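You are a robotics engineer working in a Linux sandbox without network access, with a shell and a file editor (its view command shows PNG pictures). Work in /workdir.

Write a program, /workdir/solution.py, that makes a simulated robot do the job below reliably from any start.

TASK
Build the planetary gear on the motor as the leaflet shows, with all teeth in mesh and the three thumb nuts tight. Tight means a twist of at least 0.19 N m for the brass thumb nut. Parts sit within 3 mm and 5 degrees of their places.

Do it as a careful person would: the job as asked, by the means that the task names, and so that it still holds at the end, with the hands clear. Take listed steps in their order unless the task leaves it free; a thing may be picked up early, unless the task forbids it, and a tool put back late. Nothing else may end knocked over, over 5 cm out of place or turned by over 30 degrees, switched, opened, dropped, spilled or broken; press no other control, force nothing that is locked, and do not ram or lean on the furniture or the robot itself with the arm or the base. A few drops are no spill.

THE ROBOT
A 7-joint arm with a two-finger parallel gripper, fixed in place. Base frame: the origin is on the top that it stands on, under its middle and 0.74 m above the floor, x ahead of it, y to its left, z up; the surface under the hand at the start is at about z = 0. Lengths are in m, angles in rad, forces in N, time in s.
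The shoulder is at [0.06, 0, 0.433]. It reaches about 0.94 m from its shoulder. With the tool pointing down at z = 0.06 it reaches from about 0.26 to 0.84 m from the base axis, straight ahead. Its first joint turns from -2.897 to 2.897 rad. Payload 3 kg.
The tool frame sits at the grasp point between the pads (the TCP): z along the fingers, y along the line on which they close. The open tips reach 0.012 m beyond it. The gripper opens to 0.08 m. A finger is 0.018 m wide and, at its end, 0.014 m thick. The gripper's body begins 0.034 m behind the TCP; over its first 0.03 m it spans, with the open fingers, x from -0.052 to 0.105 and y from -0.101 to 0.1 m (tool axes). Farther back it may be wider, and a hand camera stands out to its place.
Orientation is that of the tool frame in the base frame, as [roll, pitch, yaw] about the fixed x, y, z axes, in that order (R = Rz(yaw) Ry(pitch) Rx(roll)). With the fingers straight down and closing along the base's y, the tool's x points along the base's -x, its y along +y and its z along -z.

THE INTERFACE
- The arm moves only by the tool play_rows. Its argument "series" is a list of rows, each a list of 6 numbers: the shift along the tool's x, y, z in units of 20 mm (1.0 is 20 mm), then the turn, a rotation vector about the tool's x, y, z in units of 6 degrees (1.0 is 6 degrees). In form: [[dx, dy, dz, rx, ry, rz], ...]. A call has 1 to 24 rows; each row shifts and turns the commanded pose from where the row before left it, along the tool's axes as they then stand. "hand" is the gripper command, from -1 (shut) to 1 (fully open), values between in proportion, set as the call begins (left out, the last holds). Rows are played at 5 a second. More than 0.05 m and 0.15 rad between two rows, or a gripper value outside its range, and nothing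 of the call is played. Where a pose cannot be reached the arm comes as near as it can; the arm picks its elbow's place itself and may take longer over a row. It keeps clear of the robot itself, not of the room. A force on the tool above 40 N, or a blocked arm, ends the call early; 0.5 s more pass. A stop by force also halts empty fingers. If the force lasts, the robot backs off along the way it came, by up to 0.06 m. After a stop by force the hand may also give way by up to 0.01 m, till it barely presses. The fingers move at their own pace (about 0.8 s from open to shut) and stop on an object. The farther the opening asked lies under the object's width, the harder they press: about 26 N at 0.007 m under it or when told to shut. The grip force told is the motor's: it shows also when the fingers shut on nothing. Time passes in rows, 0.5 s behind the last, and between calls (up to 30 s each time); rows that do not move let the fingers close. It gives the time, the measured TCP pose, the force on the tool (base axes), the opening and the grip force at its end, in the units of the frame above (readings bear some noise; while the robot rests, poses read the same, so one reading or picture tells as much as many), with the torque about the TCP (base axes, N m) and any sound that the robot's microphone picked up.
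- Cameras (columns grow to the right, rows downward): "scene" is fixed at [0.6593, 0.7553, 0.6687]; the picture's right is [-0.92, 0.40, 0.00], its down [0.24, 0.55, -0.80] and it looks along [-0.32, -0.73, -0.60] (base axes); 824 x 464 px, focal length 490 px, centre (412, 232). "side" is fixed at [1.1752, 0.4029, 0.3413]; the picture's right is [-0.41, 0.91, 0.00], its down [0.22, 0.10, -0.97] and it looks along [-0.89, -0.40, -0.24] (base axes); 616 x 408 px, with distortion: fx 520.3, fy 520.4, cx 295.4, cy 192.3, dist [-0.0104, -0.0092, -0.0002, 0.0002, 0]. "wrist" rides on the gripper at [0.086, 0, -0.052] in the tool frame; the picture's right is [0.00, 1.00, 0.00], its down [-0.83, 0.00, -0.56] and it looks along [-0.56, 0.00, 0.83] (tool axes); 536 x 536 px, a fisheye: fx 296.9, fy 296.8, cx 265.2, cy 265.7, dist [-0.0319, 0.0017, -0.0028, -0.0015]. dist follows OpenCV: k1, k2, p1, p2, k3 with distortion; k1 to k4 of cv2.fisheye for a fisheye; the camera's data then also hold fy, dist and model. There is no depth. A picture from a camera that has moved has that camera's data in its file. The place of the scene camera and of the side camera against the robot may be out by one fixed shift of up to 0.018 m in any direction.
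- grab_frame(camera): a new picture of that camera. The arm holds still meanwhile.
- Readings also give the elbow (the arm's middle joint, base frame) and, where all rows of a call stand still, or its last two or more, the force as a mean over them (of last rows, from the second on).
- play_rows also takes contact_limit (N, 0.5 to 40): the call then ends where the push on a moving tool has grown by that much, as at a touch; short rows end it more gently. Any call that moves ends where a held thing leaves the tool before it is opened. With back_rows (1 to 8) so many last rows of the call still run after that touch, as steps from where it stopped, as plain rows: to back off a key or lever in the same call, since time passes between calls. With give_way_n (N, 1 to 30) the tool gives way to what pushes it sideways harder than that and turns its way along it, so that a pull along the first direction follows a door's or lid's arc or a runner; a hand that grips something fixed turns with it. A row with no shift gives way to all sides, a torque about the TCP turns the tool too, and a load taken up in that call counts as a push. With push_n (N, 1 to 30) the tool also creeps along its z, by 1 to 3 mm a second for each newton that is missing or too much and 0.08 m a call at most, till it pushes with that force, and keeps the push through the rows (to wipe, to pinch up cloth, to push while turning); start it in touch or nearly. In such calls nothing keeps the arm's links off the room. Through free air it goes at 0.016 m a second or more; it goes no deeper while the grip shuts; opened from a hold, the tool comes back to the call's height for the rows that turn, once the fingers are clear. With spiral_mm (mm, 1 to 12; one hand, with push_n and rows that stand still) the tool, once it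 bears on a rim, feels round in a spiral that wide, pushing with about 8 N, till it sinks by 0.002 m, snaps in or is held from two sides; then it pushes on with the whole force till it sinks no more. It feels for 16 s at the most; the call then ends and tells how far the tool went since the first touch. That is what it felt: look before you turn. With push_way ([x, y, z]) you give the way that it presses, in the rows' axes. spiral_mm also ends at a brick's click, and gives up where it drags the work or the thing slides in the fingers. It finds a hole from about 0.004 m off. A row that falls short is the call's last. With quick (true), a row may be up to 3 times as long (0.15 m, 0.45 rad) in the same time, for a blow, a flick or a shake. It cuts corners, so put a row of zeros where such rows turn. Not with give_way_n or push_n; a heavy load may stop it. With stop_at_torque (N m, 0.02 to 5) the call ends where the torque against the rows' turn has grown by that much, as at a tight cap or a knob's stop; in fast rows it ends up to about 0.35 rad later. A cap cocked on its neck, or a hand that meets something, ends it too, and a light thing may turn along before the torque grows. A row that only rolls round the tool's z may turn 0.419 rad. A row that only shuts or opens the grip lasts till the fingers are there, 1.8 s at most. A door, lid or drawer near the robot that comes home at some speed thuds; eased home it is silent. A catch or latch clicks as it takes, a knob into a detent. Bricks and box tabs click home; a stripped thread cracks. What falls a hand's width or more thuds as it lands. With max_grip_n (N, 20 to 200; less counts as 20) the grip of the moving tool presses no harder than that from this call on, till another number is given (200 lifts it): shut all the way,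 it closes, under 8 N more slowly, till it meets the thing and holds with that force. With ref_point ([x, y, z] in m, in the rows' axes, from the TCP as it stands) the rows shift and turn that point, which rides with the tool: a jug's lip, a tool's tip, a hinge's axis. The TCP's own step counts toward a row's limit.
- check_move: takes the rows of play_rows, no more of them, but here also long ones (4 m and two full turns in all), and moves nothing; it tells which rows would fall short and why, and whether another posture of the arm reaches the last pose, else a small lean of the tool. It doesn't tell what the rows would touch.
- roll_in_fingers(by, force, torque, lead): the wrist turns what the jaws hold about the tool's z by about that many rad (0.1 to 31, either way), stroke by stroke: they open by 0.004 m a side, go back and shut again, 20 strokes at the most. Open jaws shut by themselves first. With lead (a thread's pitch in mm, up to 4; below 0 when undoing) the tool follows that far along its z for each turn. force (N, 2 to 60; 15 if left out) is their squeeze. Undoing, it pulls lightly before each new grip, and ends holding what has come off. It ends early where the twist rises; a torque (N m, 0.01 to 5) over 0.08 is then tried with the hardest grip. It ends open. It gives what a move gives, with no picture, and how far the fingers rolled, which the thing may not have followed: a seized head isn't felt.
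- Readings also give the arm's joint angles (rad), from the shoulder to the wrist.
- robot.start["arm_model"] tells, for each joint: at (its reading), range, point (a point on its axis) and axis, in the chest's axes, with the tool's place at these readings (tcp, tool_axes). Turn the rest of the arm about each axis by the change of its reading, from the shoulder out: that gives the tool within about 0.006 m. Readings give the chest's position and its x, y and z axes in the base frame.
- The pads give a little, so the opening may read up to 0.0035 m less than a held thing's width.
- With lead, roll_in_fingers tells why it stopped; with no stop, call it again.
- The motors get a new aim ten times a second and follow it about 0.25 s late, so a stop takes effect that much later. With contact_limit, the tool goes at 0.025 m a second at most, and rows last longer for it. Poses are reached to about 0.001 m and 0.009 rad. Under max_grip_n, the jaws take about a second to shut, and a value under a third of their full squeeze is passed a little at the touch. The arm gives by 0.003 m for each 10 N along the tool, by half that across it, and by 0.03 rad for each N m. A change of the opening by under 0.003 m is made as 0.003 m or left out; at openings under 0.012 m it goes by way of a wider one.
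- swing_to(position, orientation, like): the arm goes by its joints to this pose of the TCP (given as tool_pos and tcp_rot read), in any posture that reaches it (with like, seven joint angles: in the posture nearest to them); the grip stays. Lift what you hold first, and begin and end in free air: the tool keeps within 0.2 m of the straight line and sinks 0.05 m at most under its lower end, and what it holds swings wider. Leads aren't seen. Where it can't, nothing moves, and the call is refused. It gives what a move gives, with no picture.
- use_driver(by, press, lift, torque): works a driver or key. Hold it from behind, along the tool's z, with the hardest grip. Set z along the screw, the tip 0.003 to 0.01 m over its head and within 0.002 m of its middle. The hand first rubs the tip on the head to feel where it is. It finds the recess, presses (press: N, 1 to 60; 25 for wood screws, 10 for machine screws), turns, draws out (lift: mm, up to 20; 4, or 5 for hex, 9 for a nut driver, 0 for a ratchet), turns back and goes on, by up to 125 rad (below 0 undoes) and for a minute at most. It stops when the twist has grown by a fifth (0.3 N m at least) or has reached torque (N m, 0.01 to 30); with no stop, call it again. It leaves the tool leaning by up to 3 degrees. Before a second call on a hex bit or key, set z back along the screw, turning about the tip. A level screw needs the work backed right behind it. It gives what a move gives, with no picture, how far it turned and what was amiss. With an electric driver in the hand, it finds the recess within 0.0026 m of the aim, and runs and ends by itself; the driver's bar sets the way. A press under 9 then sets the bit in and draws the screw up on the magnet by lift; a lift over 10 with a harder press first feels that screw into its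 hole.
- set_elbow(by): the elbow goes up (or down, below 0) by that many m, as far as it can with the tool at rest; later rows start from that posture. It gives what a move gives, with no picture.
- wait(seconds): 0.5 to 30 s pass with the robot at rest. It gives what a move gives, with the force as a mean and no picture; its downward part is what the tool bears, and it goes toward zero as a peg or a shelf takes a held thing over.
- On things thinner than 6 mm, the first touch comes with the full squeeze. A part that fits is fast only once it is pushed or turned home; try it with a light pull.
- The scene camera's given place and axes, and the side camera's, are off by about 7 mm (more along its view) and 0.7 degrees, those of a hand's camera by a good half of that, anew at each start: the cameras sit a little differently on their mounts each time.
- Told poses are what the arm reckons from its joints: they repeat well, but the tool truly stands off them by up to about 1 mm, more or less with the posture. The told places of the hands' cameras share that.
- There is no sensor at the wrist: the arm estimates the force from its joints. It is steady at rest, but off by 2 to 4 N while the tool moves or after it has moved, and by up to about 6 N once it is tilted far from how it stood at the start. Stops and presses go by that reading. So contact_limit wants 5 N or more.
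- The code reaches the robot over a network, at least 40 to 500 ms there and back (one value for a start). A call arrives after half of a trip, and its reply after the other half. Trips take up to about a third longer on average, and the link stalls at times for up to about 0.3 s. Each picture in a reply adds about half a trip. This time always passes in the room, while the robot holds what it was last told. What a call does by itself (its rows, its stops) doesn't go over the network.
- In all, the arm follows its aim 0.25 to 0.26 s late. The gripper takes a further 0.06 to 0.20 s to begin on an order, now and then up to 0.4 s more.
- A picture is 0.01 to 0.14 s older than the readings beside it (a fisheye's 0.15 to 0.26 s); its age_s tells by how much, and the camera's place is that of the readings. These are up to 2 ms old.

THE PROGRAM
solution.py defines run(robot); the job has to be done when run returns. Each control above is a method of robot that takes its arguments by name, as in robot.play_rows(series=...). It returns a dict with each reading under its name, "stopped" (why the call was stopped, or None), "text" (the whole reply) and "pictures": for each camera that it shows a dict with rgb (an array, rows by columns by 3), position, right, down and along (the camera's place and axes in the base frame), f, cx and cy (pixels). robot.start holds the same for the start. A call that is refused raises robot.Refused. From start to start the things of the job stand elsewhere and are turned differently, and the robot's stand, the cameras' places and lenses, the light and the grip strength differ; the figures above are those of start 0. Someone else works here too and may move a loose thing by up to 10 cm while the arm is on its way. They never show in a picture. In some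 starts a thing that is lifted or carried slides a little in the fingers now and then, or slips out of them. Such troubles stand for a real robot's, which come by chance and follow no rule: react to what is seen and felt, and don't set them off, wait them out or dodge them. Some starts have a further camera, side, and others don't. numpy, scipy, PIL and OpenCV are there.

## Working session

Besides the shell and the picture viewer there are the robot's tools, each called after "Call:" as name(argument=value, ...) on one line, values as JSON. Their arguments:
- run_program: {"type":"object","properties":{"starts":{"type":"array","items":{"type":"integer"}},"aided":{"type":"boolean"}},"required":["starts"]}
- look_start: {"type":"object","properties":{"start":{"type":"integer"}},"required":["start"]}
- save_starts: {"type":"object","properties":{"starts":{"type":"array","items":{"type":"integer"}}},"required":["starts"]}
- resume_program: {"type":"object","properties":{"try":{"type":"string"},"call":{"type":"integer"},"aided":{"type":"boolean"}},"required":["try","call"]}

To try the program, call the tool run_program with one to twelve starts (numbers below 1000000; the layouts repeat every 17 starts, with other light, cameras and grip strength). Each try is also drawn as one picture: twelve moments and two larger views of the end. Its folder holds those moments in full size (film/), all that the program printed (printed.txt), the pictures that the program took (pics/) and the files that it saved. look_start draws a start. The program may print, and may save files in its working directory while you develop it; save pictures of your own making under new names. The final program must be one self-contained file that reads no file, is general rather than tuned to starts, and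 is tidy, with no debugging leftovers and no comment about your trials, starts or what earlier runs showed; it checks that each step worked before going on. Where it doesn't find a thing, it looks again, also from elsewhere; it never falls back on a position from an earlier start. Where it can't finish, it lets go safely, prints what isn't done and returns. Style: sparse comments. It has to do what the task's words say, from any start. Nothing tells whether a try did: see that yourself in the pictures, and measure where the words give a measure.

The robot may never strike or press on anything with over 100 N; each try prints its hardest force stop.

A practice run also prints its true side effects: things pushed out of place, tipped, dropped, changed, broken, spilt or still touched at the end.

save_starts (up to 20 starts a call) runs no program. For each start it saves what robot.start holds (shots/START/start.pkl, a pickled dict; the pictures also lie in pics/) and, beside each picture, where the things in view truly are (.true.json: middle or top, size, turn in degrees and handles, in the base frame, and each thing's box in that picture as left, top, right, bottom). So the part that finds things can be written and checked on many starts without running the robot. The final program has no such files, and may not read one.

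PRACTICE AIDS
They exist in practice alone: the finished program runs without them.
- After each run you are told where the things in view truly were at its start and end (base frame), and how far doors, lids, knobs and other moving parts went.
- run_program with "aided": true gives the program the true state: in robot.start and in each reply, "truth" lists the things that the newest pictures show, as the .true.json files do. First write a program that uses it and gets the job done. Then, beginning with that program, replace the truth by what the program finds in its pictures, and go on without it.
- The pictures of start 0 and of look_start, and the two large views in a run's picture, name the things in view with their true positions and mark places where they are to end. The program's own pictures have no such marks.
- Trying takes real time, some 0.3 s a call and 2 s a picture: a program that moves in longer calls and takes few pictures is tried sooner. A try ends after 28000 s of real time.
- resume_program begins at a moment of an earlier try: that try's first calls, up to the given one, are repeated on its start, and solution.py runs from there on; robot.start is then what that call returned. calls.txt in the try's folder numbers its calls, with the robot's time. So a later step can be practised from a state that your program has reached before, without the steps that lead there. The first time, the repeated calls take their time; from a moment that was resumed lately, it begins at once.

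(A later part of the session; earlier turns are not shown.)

View /workdir/dev/ov0.png

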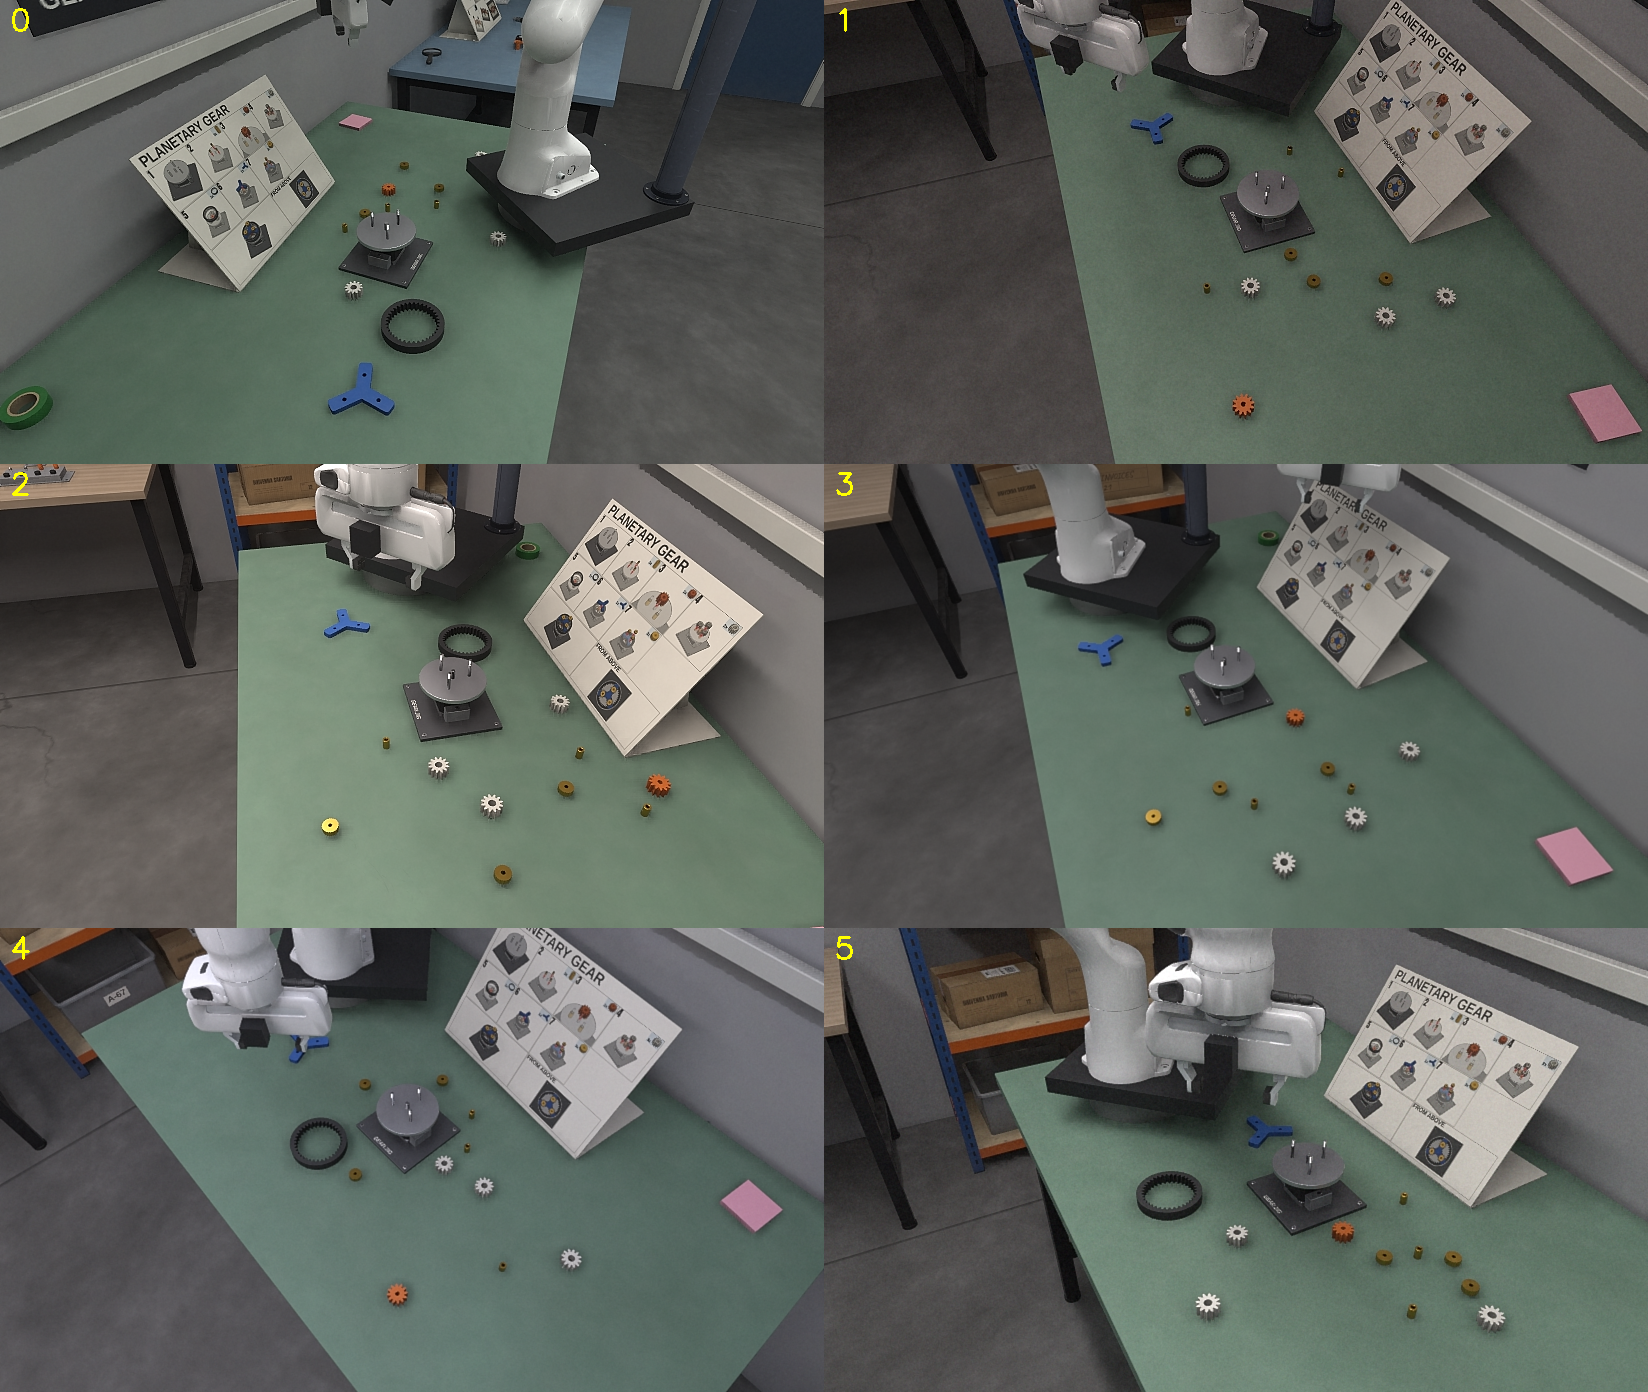

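View /workdir/dev/ov1.png

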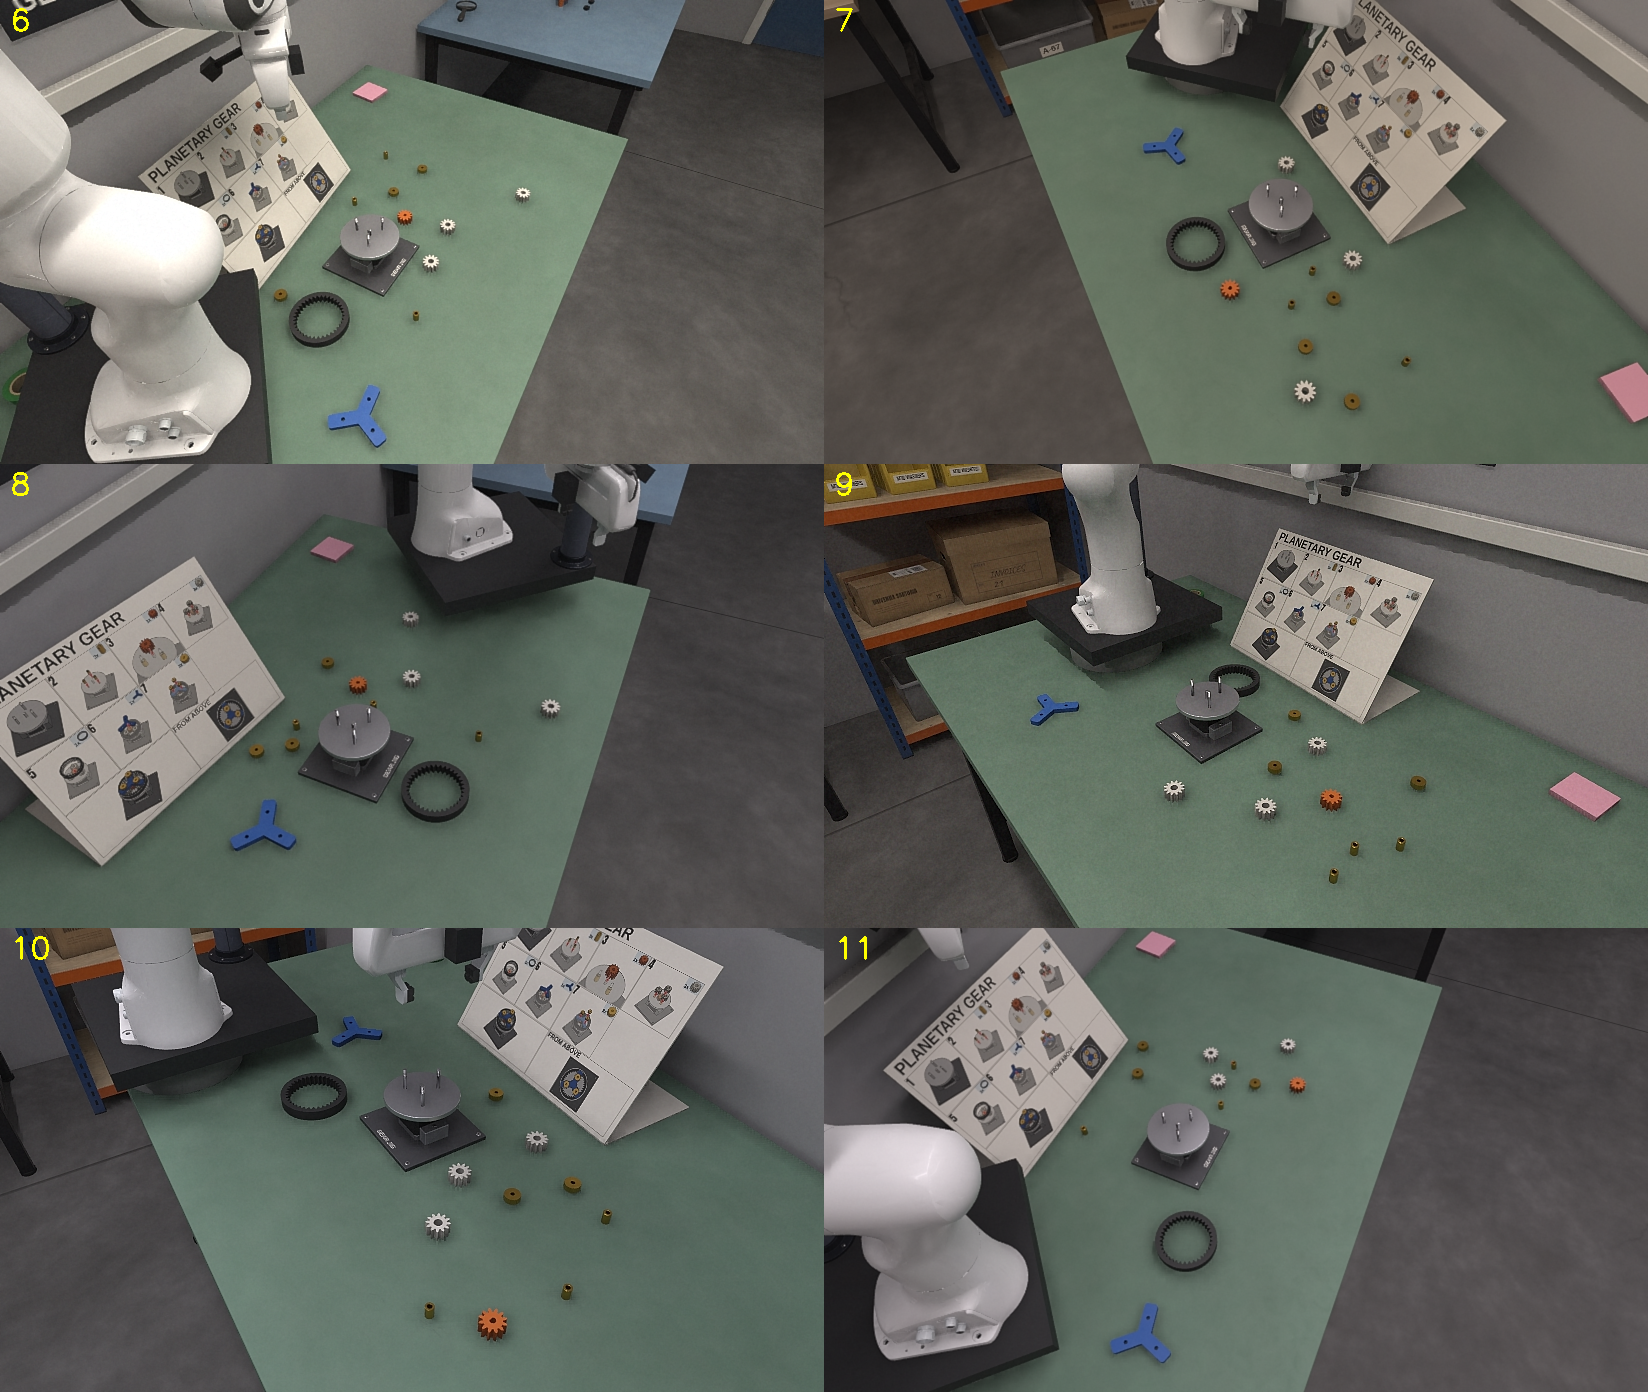

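View /workdir/dev/ov2.png

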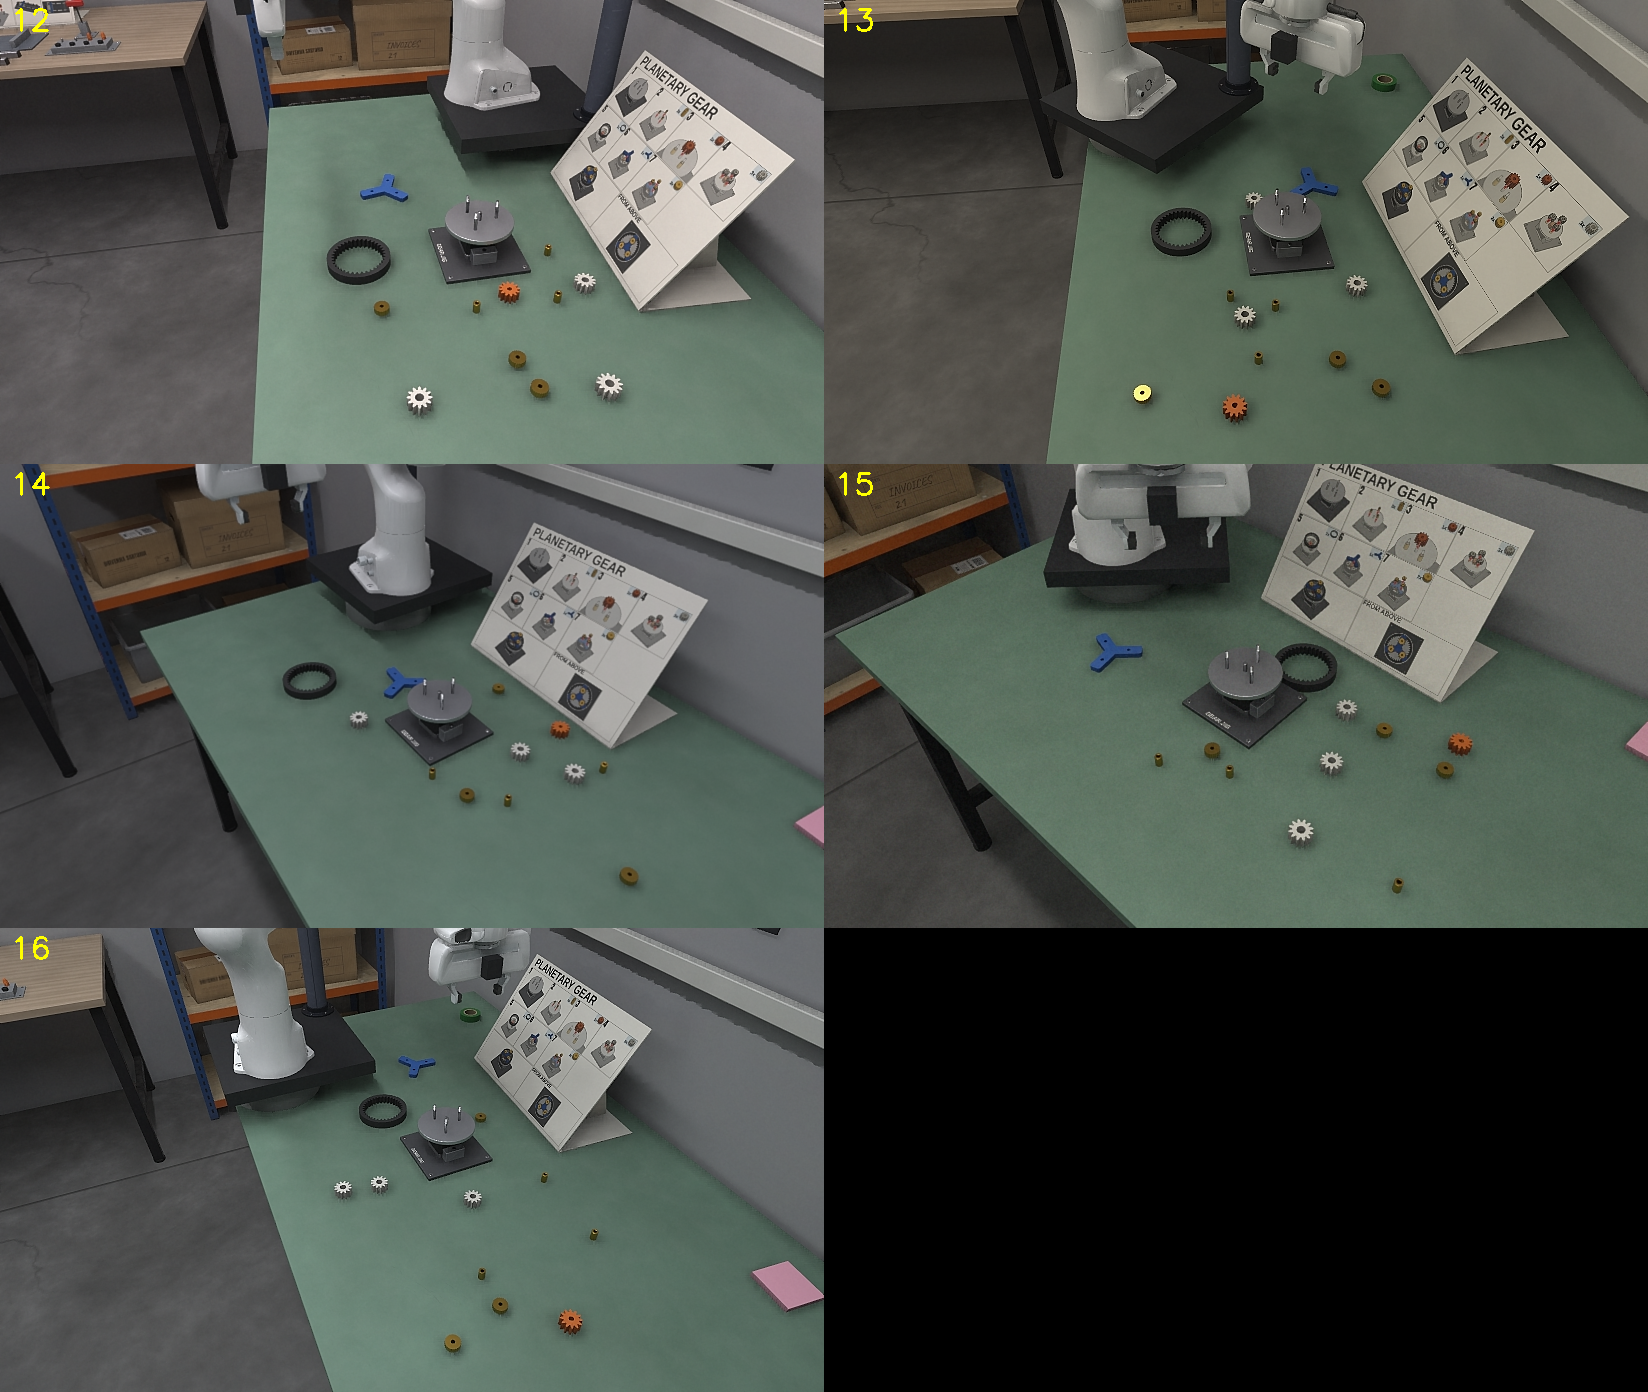

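```bash
cd /workdir; cat > dev/lib0.py <<'E'
import numpy as np, cv2, pickle, json
from scipy.spatial.transform import Rotation as Rot

def down(yaw):
    """tool pointing down, tool x (camera side) along base direction yaw"""
    c,s=np.cos(yaw),np.sin(yaw)
    return np.array([[c,s,0],[s,-c,0],[0,0,-1.]])
class Arm:
    def __init__(s,robot):
        s.r=robot; s.take(robot.start); s.n=0
    def take(s,d):
        s.d=d
        if 'tool_pos' in d:
            s.p=np.array(d['tool_pos']); s.R=Rot.from_euler('xyz',d['tcp_rot']).as_matrix()
        return d
    def rows(s,p,R,step=0.04,ang=0.14,p0=None,R0=None):
        p0=s.p if p0 is None else p0; R0=s.R if R0 is None else R0
        rv=Rot.from_matrix(R0.T@R).as_rotvec()
        n=int(max(1,np.ceil(np.linalg.norm(p-p0)/step),np.ceil(np.linalg.norm(rv)/ang)))
        out=[];Rk=R0
        for k in range(n):
            out.append(list(Rk.T@(p-p0)/n/0.02)+list(rv/n/np.radians(6)))
            Rk=Rk@Rot.from_rotvec(rv/n).as_matrix()
        return [[float(x) for x in r] for r in out]
    def go(s,p,R=None,step=0.04,**kw):
        p=np.array(p,float);R=s.R if R is None else R
        rows=s.rows(p,R,step)
        while rows:
            d=s.take(s.r.play_rows(series=rows[:24],**kw)); rows=rows[24:]
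            if d['stopped']: print('STOP',d['stopped']);break
        print('go',p.round(4),'err',((s.p-p)*1000).round(1),np.degrees(Rot.from_matrix(R.T@s.R).as_rotvec()).round(2),'F',d['ft_force'],'q',d['joint angles'],'t',d['t'])
        return d
    def snap(s,name,cam='wrist'):
        d=s.r.grab_frame(camera=cam)
        pickle.dump(d,open(f'{name}.pkl','wb'))
        return d
E
cat dev/lib0.py > solution.py; cat >> solution.py <<'E'
def campose(pos,along,right):
    along=np.array(along,float);along/=np.linalg.norm(along)
    right=np.array(right,float);right-=along*(right@along);right/=np.linalg.norm(right)
    dn=np.cross(along,right)
    Rc=np.array([[0,1,0],[-0.8266,0,-0.5628],[-0.5628,0,0.8266]]).T
    R=np.array([right,dn,along]).T@Rc.T
    return np.array(pos)-R@np.array([0.086,0,-0.052]),R
def run(robot):
    a=Arm(robot)
    print([k for k in dir(robot) if not k.startswith('_')])
    print(robot.start.get('truth'))
    L=np.array([0.637,-0.213,0.133]); yaw=np.radians(-131)
    u=np.array([np.cos(yaw),np.sin(yaw),0]); v=np.array([np.sin(yaw),-np.cos(yaw),0])
    print(u,v)
    n=v*0.82+np.array([0,0,0.57])
    ty=np.arctan2(v[1],v[0])
    for i,(du,dz) in enumerate([(0,0),(-0.12,0.03),(0,0.03),(0.12,0.03)]):
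        p=L+v*0.10+u*du+np.array([0,0,0.12+dz])
        R=down(ty)@Rot.from_rotvec([0,-0.25,0]).as_matrix()
        d=a.go(p,R)
        if i==0: print(d['text'],d.keys(),d['pictures'].keys())
        d=a.snap(f'leaf{i}')
        if i==0: print(d['text'],d.keys())
    a.go([0.38,0.0,0.25],down(np.pi))
    a.snap('m0')
    a.go([0.38,0.0,0.16],down(np.pi))
    a.snap('m1')
    a.snap('m1s','side')
E
```

```text
(no output)
```

Call:
run_program(starts=[0], aided=true)

```text
start 0: the program ran to its end; ended at 13 s after 13 calls; force stops 0; side effects: none; picture: runs/003_start0/film.png
truly, at the start (base frame, m): sun gear middle [0.316, -0.211, 0.009], turned 52.0 degrees; ring gear middle [0.435, 0.219, 0.009], turned 69.0 degrees; retainer middle [0.554, 0.32, 0.005], turned 36.0 degrees; brass bush middle [0.462, -0.101, 0.01], turned 77.0 degrees; planet gear middle [0.504, 0.095, 0.009], turned -175.0 degrees; brass bush middle [0.346, -0.138, 0.01], turned 117.0 degrees; planet gear middle [0.023, -0.267, 0.009], turned 117.0 degrees; brass bush middle [0.235, -0.106, 0.01], turned -149.0 degrees; planet gear middle [0.17, 0.067, 0.009], turned -121.0 degrees; brass thumb nut middle [0.403, -0.137, 0.007], turned -133.0 degrees; brass thumb nut middle [0.197, -0.169, 0.007], turned -7.0 degrees; brass thumb nut middle [0.234, -0.307, 0.007], turned -136.0 degrees; leaflet middle [0.637, -0.213, 0.133], turned -131.0 degrees
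truly, at the end (base frame, m): sun gear middle [0.316, -0.211, 0.009], turned 52.0 degrees; ring gear middle [0.435, 0.219, 0.009], turned 69.0 degrees; retainer middle [0.554, 0.32, 0.005], turned 36.0 degrees; brass bush middle [0.462, -0.101, 0.01], turned 77.0 degrees; planet gear middle [0.504, 0.095, 0.009], turned -175.0 degrees; brass bush middle [0.346, -0.138, 0.01], turned 117.0 degrees; planet gear middle [0.023, -0.267, 0.009], turned 117.0 degrees; brass bush middle [0.235, -0.106, 0.01], turned -149.0 degrees; planet gear middle [0.17, 0.067, 0.009], turned -121.0 degrees; brass thumb nut middle [0.403, -0.137, 0.007], turned -133.0 degrees; brass thumb nut middle [0.197, -0.169, 0.007], turned -7.0 degrees; brass thumb nut middle [0.234, -0.307, 0.007], turned -136.0 degrees; leaflet middle [0.637, -0.213, 0.133], turned -131.0 degrees
0.012, 0.011, 0.019], 'yaw': -149.0, 'tilt': 0, 'foot_top_z': [0.0, 0.019]}, {'name': 'planet gear', 'centre': [0.17, 0.067, 0.009], 'size': [0.034, 0.034, 0.018], 'yaw': -121.0, 'tilt': 0, 'foot_top_z': [0.0, 0.018]}, {'name': 'brass thumb nut', 'centre': [0.403, -0.137, 0.007], 'size': [0.025, 0.025, 0.014], 'yaw': -133.0, 'tilt': 0, 'foot_top_z': [0.0, 0.014]}, {'name': 'brass thumb nut', 'centre': [0.197, -0.169, 0.007], 'size': [0.025, 0.025, 0.014], 'yaw': -7.0, 'tilt': 0, 'foot_top_z': [0.0, 0.014]}, {'name': 'brass thumb nut', 'centre': [0.234, -0.307, 0.007], 'size': [0.025, 0.025, 0.014], 'yaw': -136.0, 'tilt': 0, 'foot_top_z': [0.0, 0.014]}, {'name': 'leaflet', 'centre': [0.637, -0.213, 0.133], 'size': [0.42, 0.193, 0.265], 'yaw': -131.0, 'tilt': 0, 'foot_top_z': [0.0, 0.265]}]
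[-0.65605903 -0.75470958  0.        ] [-0.75470958  0.65605903  0.        ]
go [ 0.5615 -0.1474  0.253 ] err [-0.1  0.2  0.5] [ 0.23 -0.06  0.11] F [0.3, -1.4, -0.5] q [-0.508, 0.169, 0.197, 2.456, -0.438, 0.318, 0.803] t 2.1
t: 2.1
tool_pos: [0.5614, -0.1472, 0.2535]
tcp_rot: [-3.138, 0.251, 2.424]
ft_force: [0.3, -1.4, -0.5]
torque: [0.22, -0.08, -0.13]
gripper_width: 0.0799
gripper_force: 0.1
joint angles: [-0.508, 0.169, 0.197, 2.456, -0.438, 0.318, 0.803]
elbow: [0.1841, -0.0499, 0.7311]
joints allow a turn about the tool's z of: [1.396, -4.887]
chest position: [-0.0, -0.0001, 0.4332]
chest axes: [[1.0, 0.0, 0.0], [0.0, 1.0, 0.0], [0.0, 0.0, 1.0]] dict_keys(['stopped', 'text', 't', 'tool_pos', 'tcp_rot', 'ft_force', 'torque', 'gripper_width', 'gripper_force', 'joint angles', 'elbow', "joints allow a turn about the tool's z of", 'chest position', 'chest axes', 'truth', 'pictures']) dict_keys([])
taken dict_keys(['stopped', 'text', 'taken', 'truth', 'pictures'])
go [ 0.6403 -0.0568  0.283 ] err [0.  0.5 0.3] [ 0.18 -0.   -0.11] F [0.7, -1.5, -1.0] q [-0.342, 0.251, 0.255, 2.224, -0.436, 0.51, 0.977] t 4.0
go [ 0.5615 -0.1474  0.283 ] err [-0.5 -1.1 -1.3] [-0.36 -0.06 -0.17] F [2.3, -1.1, 0.9] q [-0.497, 0.096, 0.201, 2.464, -0.323, 0.368, 0.702] t 6.0
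go [ 0.4828 -0.238   0.283 ] err [-0.1  1.2 -0.5] [-0.26 -0.06  0.22] F [1.4, -0.3, 0.1] q [-0.623, -0.005, 0.105, 2.608, -0.15, 0.295, 0.339] t 7.7
go [0.38 0.   0.25] err [-0.1 -0.9  0.7] [0.21 0.11 0.09] F [1.3, -0.3, 0.4] q [-0.225, -0.325, 0.274, 2.971, 0.176, 0.492, -0.119] t 10.4
go [0.38 0.   0.16] err [0.5 1.2 0.1] [-0.09  0.11 -0.26] F [0.6, -0.7, 1.6] q [-0.314, 0.094, 0.258, 2.944, -0.199, 0.11, 0.136] t 12.3
```

```bash
cd /workdir; ls -R runs/003_start0 | head -60; cat runs/003_start0/calls.txt; head -c 600 runs/003_start0/printed.txt; python3 -c "
import cv2,glob,numpy as np
f=sorted(glob.glob('runs/003_start0/pics/*wrist.png'));print(f)
ims=[cv2.resize(cv2.rotate(cv2.imread(x),cv2.ROTATE_180),None,fx=1.6,fy=1.6,interpolation=cv2.INTER_CUBIC) for x in f[-6:-2]]
cv2.imwrite('dev/a.png',np.vstack([np.hstack(ims[:2]),np.hstack(ims[2:])]))
"
```

```text
runs/003_start0:
calls.txt
film
film.png
leaf0.pkl
leaf1.pkl
leaf2.pkl
leaf3.pkl
m0.pkl
m1.pkl
m1s.pkl
pics
printed.txt
solution.py

runs/003_start0/film:
00_0s.png
01_0s.png
02_6s.png
03_6s.png
04_6s.png
05_6s.png
06_12s.png
07_12s.png
08_12s.png
09_12s.png
10_13s.png
11_13s.png

runs/003_start0/pics:
000_scene.json
000_scene.png
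000_side.json
000_side.png
000_wrist.json
000_wrist.png
002_wrist.json
002_wrist.png
004_wrist.json
004_wrist.png
007_wrist.json
007_wrist.png
009_wrist.json
009_wrist.png
011_wrist.json
011_wrist.png
014_wrist.json
014_wrist.png
015_side.json
015_side.png
1 2.1 s play_rows
2 2.3 s grab_frame
3 4.0 s play_rows
4 4.2 s grab_frame
5 6.0 s play_rows
6 6.2 s grab_frame
7 7.7 s play_rows
8 8.0 s grab_frame
9 10.4 s play_rows
10 10.6 s grab_frame
11 12.3 s play_rows
12 12.5 s grab_frame
13 12.9 s grab_frame
['Refused', 'start']
[{'name': 'sun gear', 'centre': [0.316, -0.211, 0.009], 'size': [0.034, 0.034, 0.018], 'yaw': 52.0, 'tilt': 0, 'foot_top_z': [0.0, 0.018]}, {'name': 'ring gear', 'centre': [0.435, 0.219, 0.009], 'size': [0.112, 0.11, 0.018], 'yaw': 69.0, 'tilt': 0, 'foot_top_z': [0.0, 0.018]}, {'name': 'retainer', 'centre': [0.554, 0.32, 0.005], 'size': [0.105, 0.091, 0.01], 'yaw': 36.0, 'tilt': 0, 'foot_top_z': [0.0, 0.01]}, {'name': 'brass bush', 'centre': [0.462, -0.101, 0.01], 'size': [0.012, 0.011, 0.019], 'yaw': 77.0, 'tilt': 0, 'foot_top_z': [0.0, 0.019]}, {'name': 'planet gear', 'c['runs/003_start0/pics/000_wrist.png', 'runs/003_start0/pics/002_wrist.png', 'runs/003_start0/pics/004_wrist.png', 'runs/003_start0/pics/007_wrist.png', 'runs/003_start0/pics/009_wrist.png', 'runs/003_start0/pics/011_wrist.png', 'runs/003_start0/pics/014_wrist.png']
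```

View /workdir/dev/a.png

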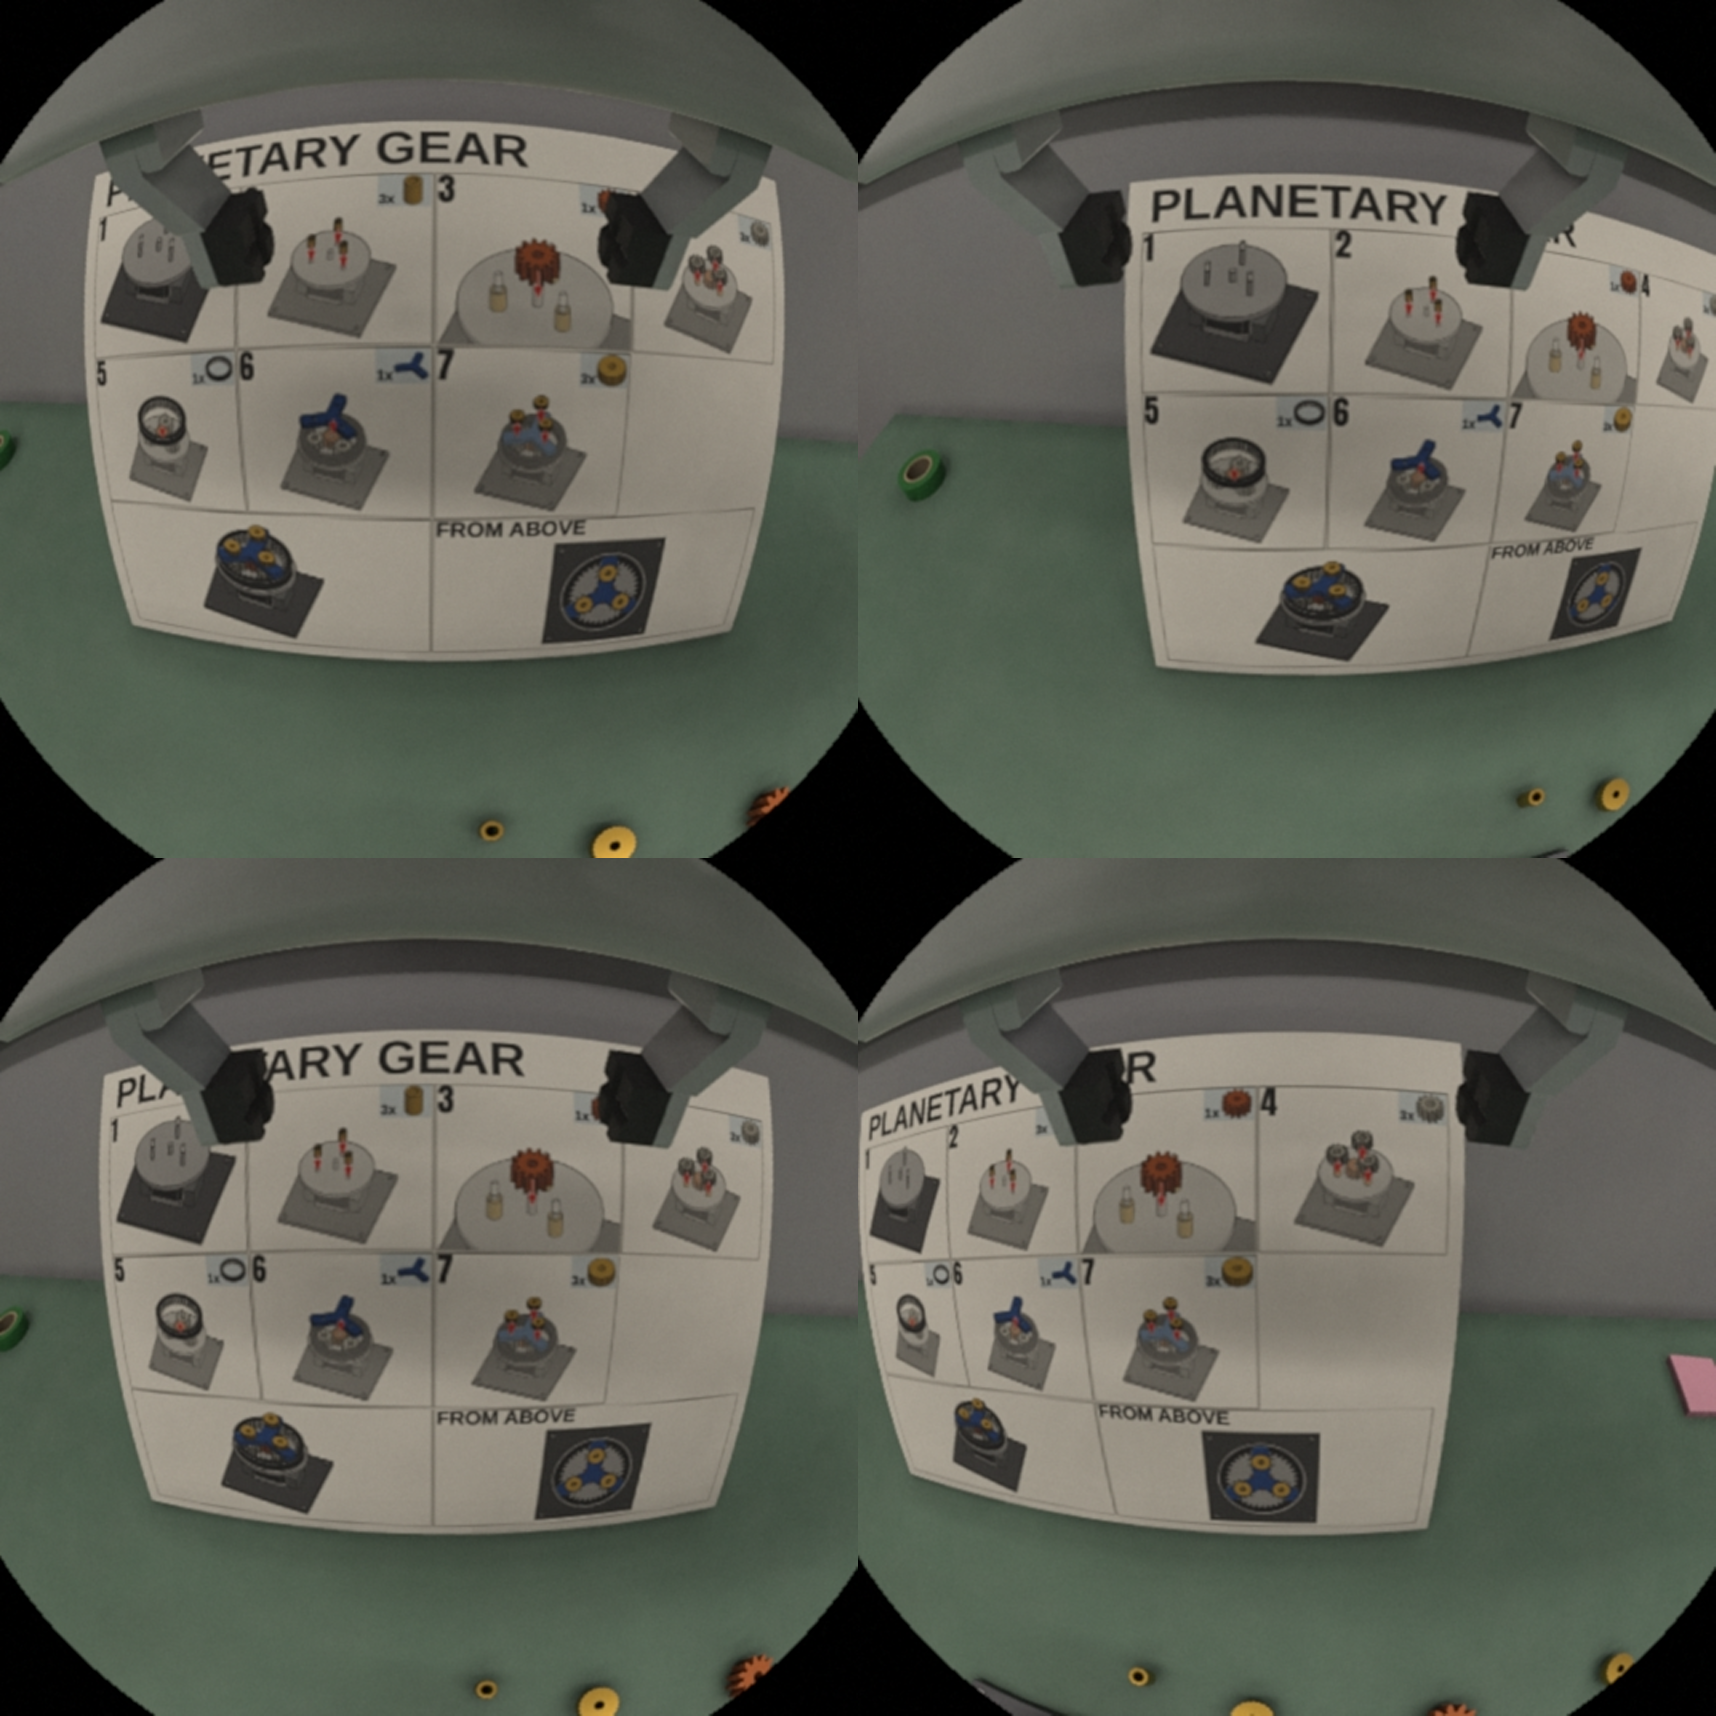

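```bash
cd /workdir; python3 -c "
import cv2,glob,numpy as np
f=sorted(glob.glob('runs/003_start0/pics/*wrist.png'))
ims=[cv2.resize(cv2.imread(x),None,fx=1.6,fy=1.6,interpolation=cv2.INTER_CUBIC) for x in f[-2:]]
cv2.imwrite('dev/a.png',np.hstack(ims))
"
```

```text
(no output)
```

View /workdir/dev/a.png

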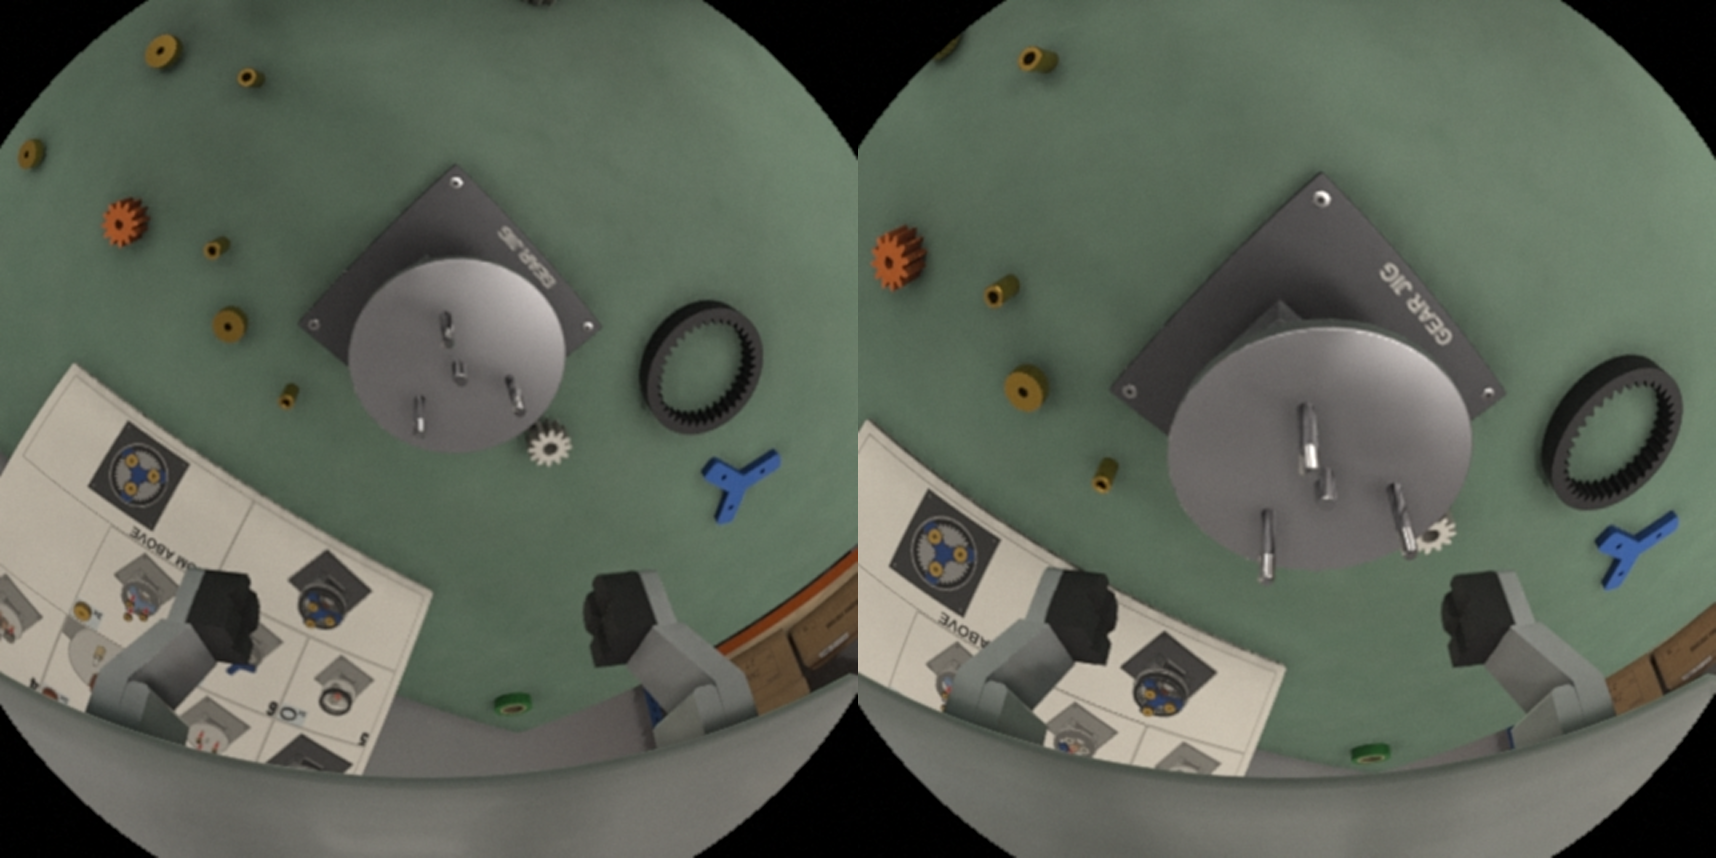

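```bash
cd /workdir; cat > dev/cam.py <<'E'
import numpy as np, cv2, pickle
class Cam:
    def __init__(s,pic):
        s.rgb=pic['rgb']; s.p=np.array(pic['position'],float)
        M=np.array([pic['right'],pic['down'],pic['along']],float).T
        U,_,V=np.linalg.svd(M); s.R=U@V
        s.fx=pic['f']; s.fy=pic.get('fy',pic['f']); s.cx=pic['cx']; s.cy=pic['cy']
        s.model=pic.get('model'); s.k=np.array(pic.get('dist',[0]*5),float)
    def proj(s,P):
        Q=(np.asarray(P,float)-s.p)@s.R
        x,y,z=Q[...,0],Q[...,1],Q[...,2]
        if s.model=='fisheye':
            r=np.hypot(x,y)+1e-12; t=np.arctan2(r,z); t2=t*t; k=s.k
            g=t*(1+t2*(k[0]+t2*(k[1]+t2*(k[2]+t2*k[3]))))/r
            u,v=x*g,y*g
        else:
            u,v=x/z,y/z; k=s.k; r2=u*u+v*v; g=1+r2*(k[0]+r2*(k[1]+r2*k[4]))
            u,v=u*g+2*k[2]*u*v+k[3]*(r2+2*u*u),v*g+k[2]*(r2+2*v*v)+2*k[3]*u*v
        return np.stack([u*s.fx+s.cx,v*s.fy+s.cy],-1)
    def ray(s,uv):
        uv=np.asarray(uv,float); u=(uv[...,0]-s.cx)/s.fx; v=(uv[...,1]-s.cy)/s.fy; k=s.k
        if s.model=='fisheye':
            r=np.hypot(u,v)+1e-12; t=r.copy()
            for _ in range(12):
                t2=t*t; t=r/(1+t2*(k[0]+t2*(k[1]+t2*(k[2]+t2*k[3]))))
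            d=np.stack([u/r*np.sin(t),v/r*np.sin(t),np.cos(t)],-1)
        else:
            x,y=u,v
            for _ in range(8):
                r2=x*x+y*y; g=1+r2*(k[0]+r2*(k[1]+r2*k[4])); x,y=u/g,v/g
            d=np.stack([x,y,np.ones_like(x)],-1); d/=np.linalg.norm(d,axis=-1,keepdims=True)
        return d@s.R.T
    def hit(s,uv,z):
        d=s.ray(uv); return s.p+d*((z-s.p[2])/d[...,2])[...,None]
    def top(s,c,z,half,res):
        n=int(round(half/res)); a=np.arange(-n,n+1)*res
        X,Y=np.meshgrid(c[0]+a,c[1]-a)
        uv=s.proj(np.stack([X,Y,np.full_like(X,z)],-1)).astype(np.float32)
        return cv2.remap(s.rgb,uv[...,0],uv[...,1],cv2.INTER_CUBIC)
def load(f,c='wrist'):
    return Cam(pickle.load(open(f,'rb'))['pictures'][c])
def tri(cams,uvs):
    A=np.zeros((3,3));b=np.zeros(3)
    for c,uv in zip(cams,uvs):
        d=c.ray(uv);M=np.eye(3)-np.outer(d,d);A+=M;b+=M@c.p
    return np.linalg.solve(A,b)
def grid(ims,n):
    ims=list(ims)
    while len(ims)%n: ims.append(np.zeros_like(ims[0]))
    return np.vstack([np.hstack(ims[i:i+n]) for i in range(0,len(ims),n)])
def save(f,im): cv2.imwrite(f,im[:,:,::-1] if im.ndim==3 else im)
E
cd dev; python3 -c "
from cam import *
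a=load('../runs/003_start0/m0.pkl');b=load('../runs/003_start0/m1.pkl')
for n,p,q in [('shaft',(460,378),(1327-858,495)),('pin1',(420,432),(1267-858,578)),('pin2',(520,410),(1412-858,553)),('screw',(456,182),(1322-858,199)),('pin1base',(419,398),(1267-858,512))]:
    print(n,tri([a,b],[np.array(p)/1.6,np.array(q)/1.6]))
print(pickle.load(open('../runs/003_start0/m1.pkl','rb'))['text'],{k:v for k,v in pickle.load(open('../runs/003_start0/m1.pkl','rb'))['pictures']['wrist'].items() if k!='rgb'})
"
```

```text
shaft [0.41250742 0.01733111 0.08219359]
pin1 [ 0.428786   -0.00415832  0.10866282]
pin2 [0.41509892 0.04515453 0.10970689]
screw [0.31657882 0.01738389 0.00572251]
pin1base [ 0.43003627 -0.0050335   0.07351623]
taken {'position': array([ 2.929e-01, -2.000e-04,  2.122e-01]), 'right': array([-0.0051,  1.    ,  0.0014]), 'down': array([0.8274, 0.0034, 0.5617]), 'along': array([ 0.5616,  0.004 , -0.8274]), 'f': 296.9, 'cx': 265.2, 'cy': 265.7, 'fy': 296.8, 'dist': array([-0.0319,  0.0017, -0.0028, -0.0015]), 'model': 'fisheye', 'age_s': 0.188}
```

```bash
cd /workdir; cat dev/lib0.py > solution.py; cat >> solution.py <<'E'
def view(a,name,target,yaw,dist,tilt,back=0.0):
    # camera at dist from the target, tool leaned by tilt about its y
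    R=down(yaw)@Rot.from_rotvec([0,tilt,0]).as_matrix()
    along=R@np.array([-0.5628,0,0.8266])
    along=Rot.from_rotvec(R[:,1]*back).apply(along)
    p=np.array(target)-along*dist-R@np.array([0.086,0,-0.052])
    a.go(p,R); a.r.wait(seconds=0.5); a.snap(name)
def run(robot):
    a=Arm(robot)
    M=np.array([0.411,0.017,0.09])
    a.go([0.40,0.0,0.25],down(np.pi))
    i=0
    for yaw in (90,135,180,225,270,315,360):
        a.go([0.411,0.017,0.135],down(np.radians(yaw)));a.r.wait(seconds=0.5);a.snap(f'm{i}');i+=1
    for yaw in (360,270,180,90):
        view(a,f'm{i}',M,np.radians(yaw),0.13,0.45,0.15);i+=1
    a.go([0.40,0.0,0.22],down(np.pi))
    a.go([0.435,0.219,0.2],down(np.radians(270)))
    for n,c,yaws,h in [('ring',(0.435,0.219,0.018),(270,180),0.14),('ret',(0.554,0.32,0.01),(180,270),0.14)]:
        for k,y in enumerate(yaws):
            a.go([c[0],c[1],0.06],down(np.radians(y)));a.r.wait(seconds=0.5);a.snap(f'{n}{k}')
            view(a,f'{n}t{k}',c,np.radians(y),h,0.4,0.2)
    a.go([0.5,0.2,0.2],down(np.radians(180)))
    a.go([0.504,0.095,0.2],down(np.radians(90)))
    a.go([0.52,0.11,0.15],down(np.radians(90)));a.r.wait(seconds=0.5);a.snap('planet0')
    a.go([0.4,0.0,0.2],down(np.radians(180)))
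    a.go([0.316,-0.211,0.2],down(np.radians(180)))
    for n,c,yaws,h in [('sun',(0.316,-0.211,0.018),(180,90),0.11),('nut',(0.234,-0.307,0.014),(90,180),0.11),('bush',(0.346,-0.138,0.019),(200,240),0.11)]:
        for k,y in enumerate(yaws):
            a.go([c[0],c[1],0.04],down(np.radians(y)));a.r.wait(seconds=0.5);a.snap(f'{n}{k}')
            view(a,f'{n}t{k}',c,np.radians(y),h,0.4,0.2)
E
```

```text
(no output)
```

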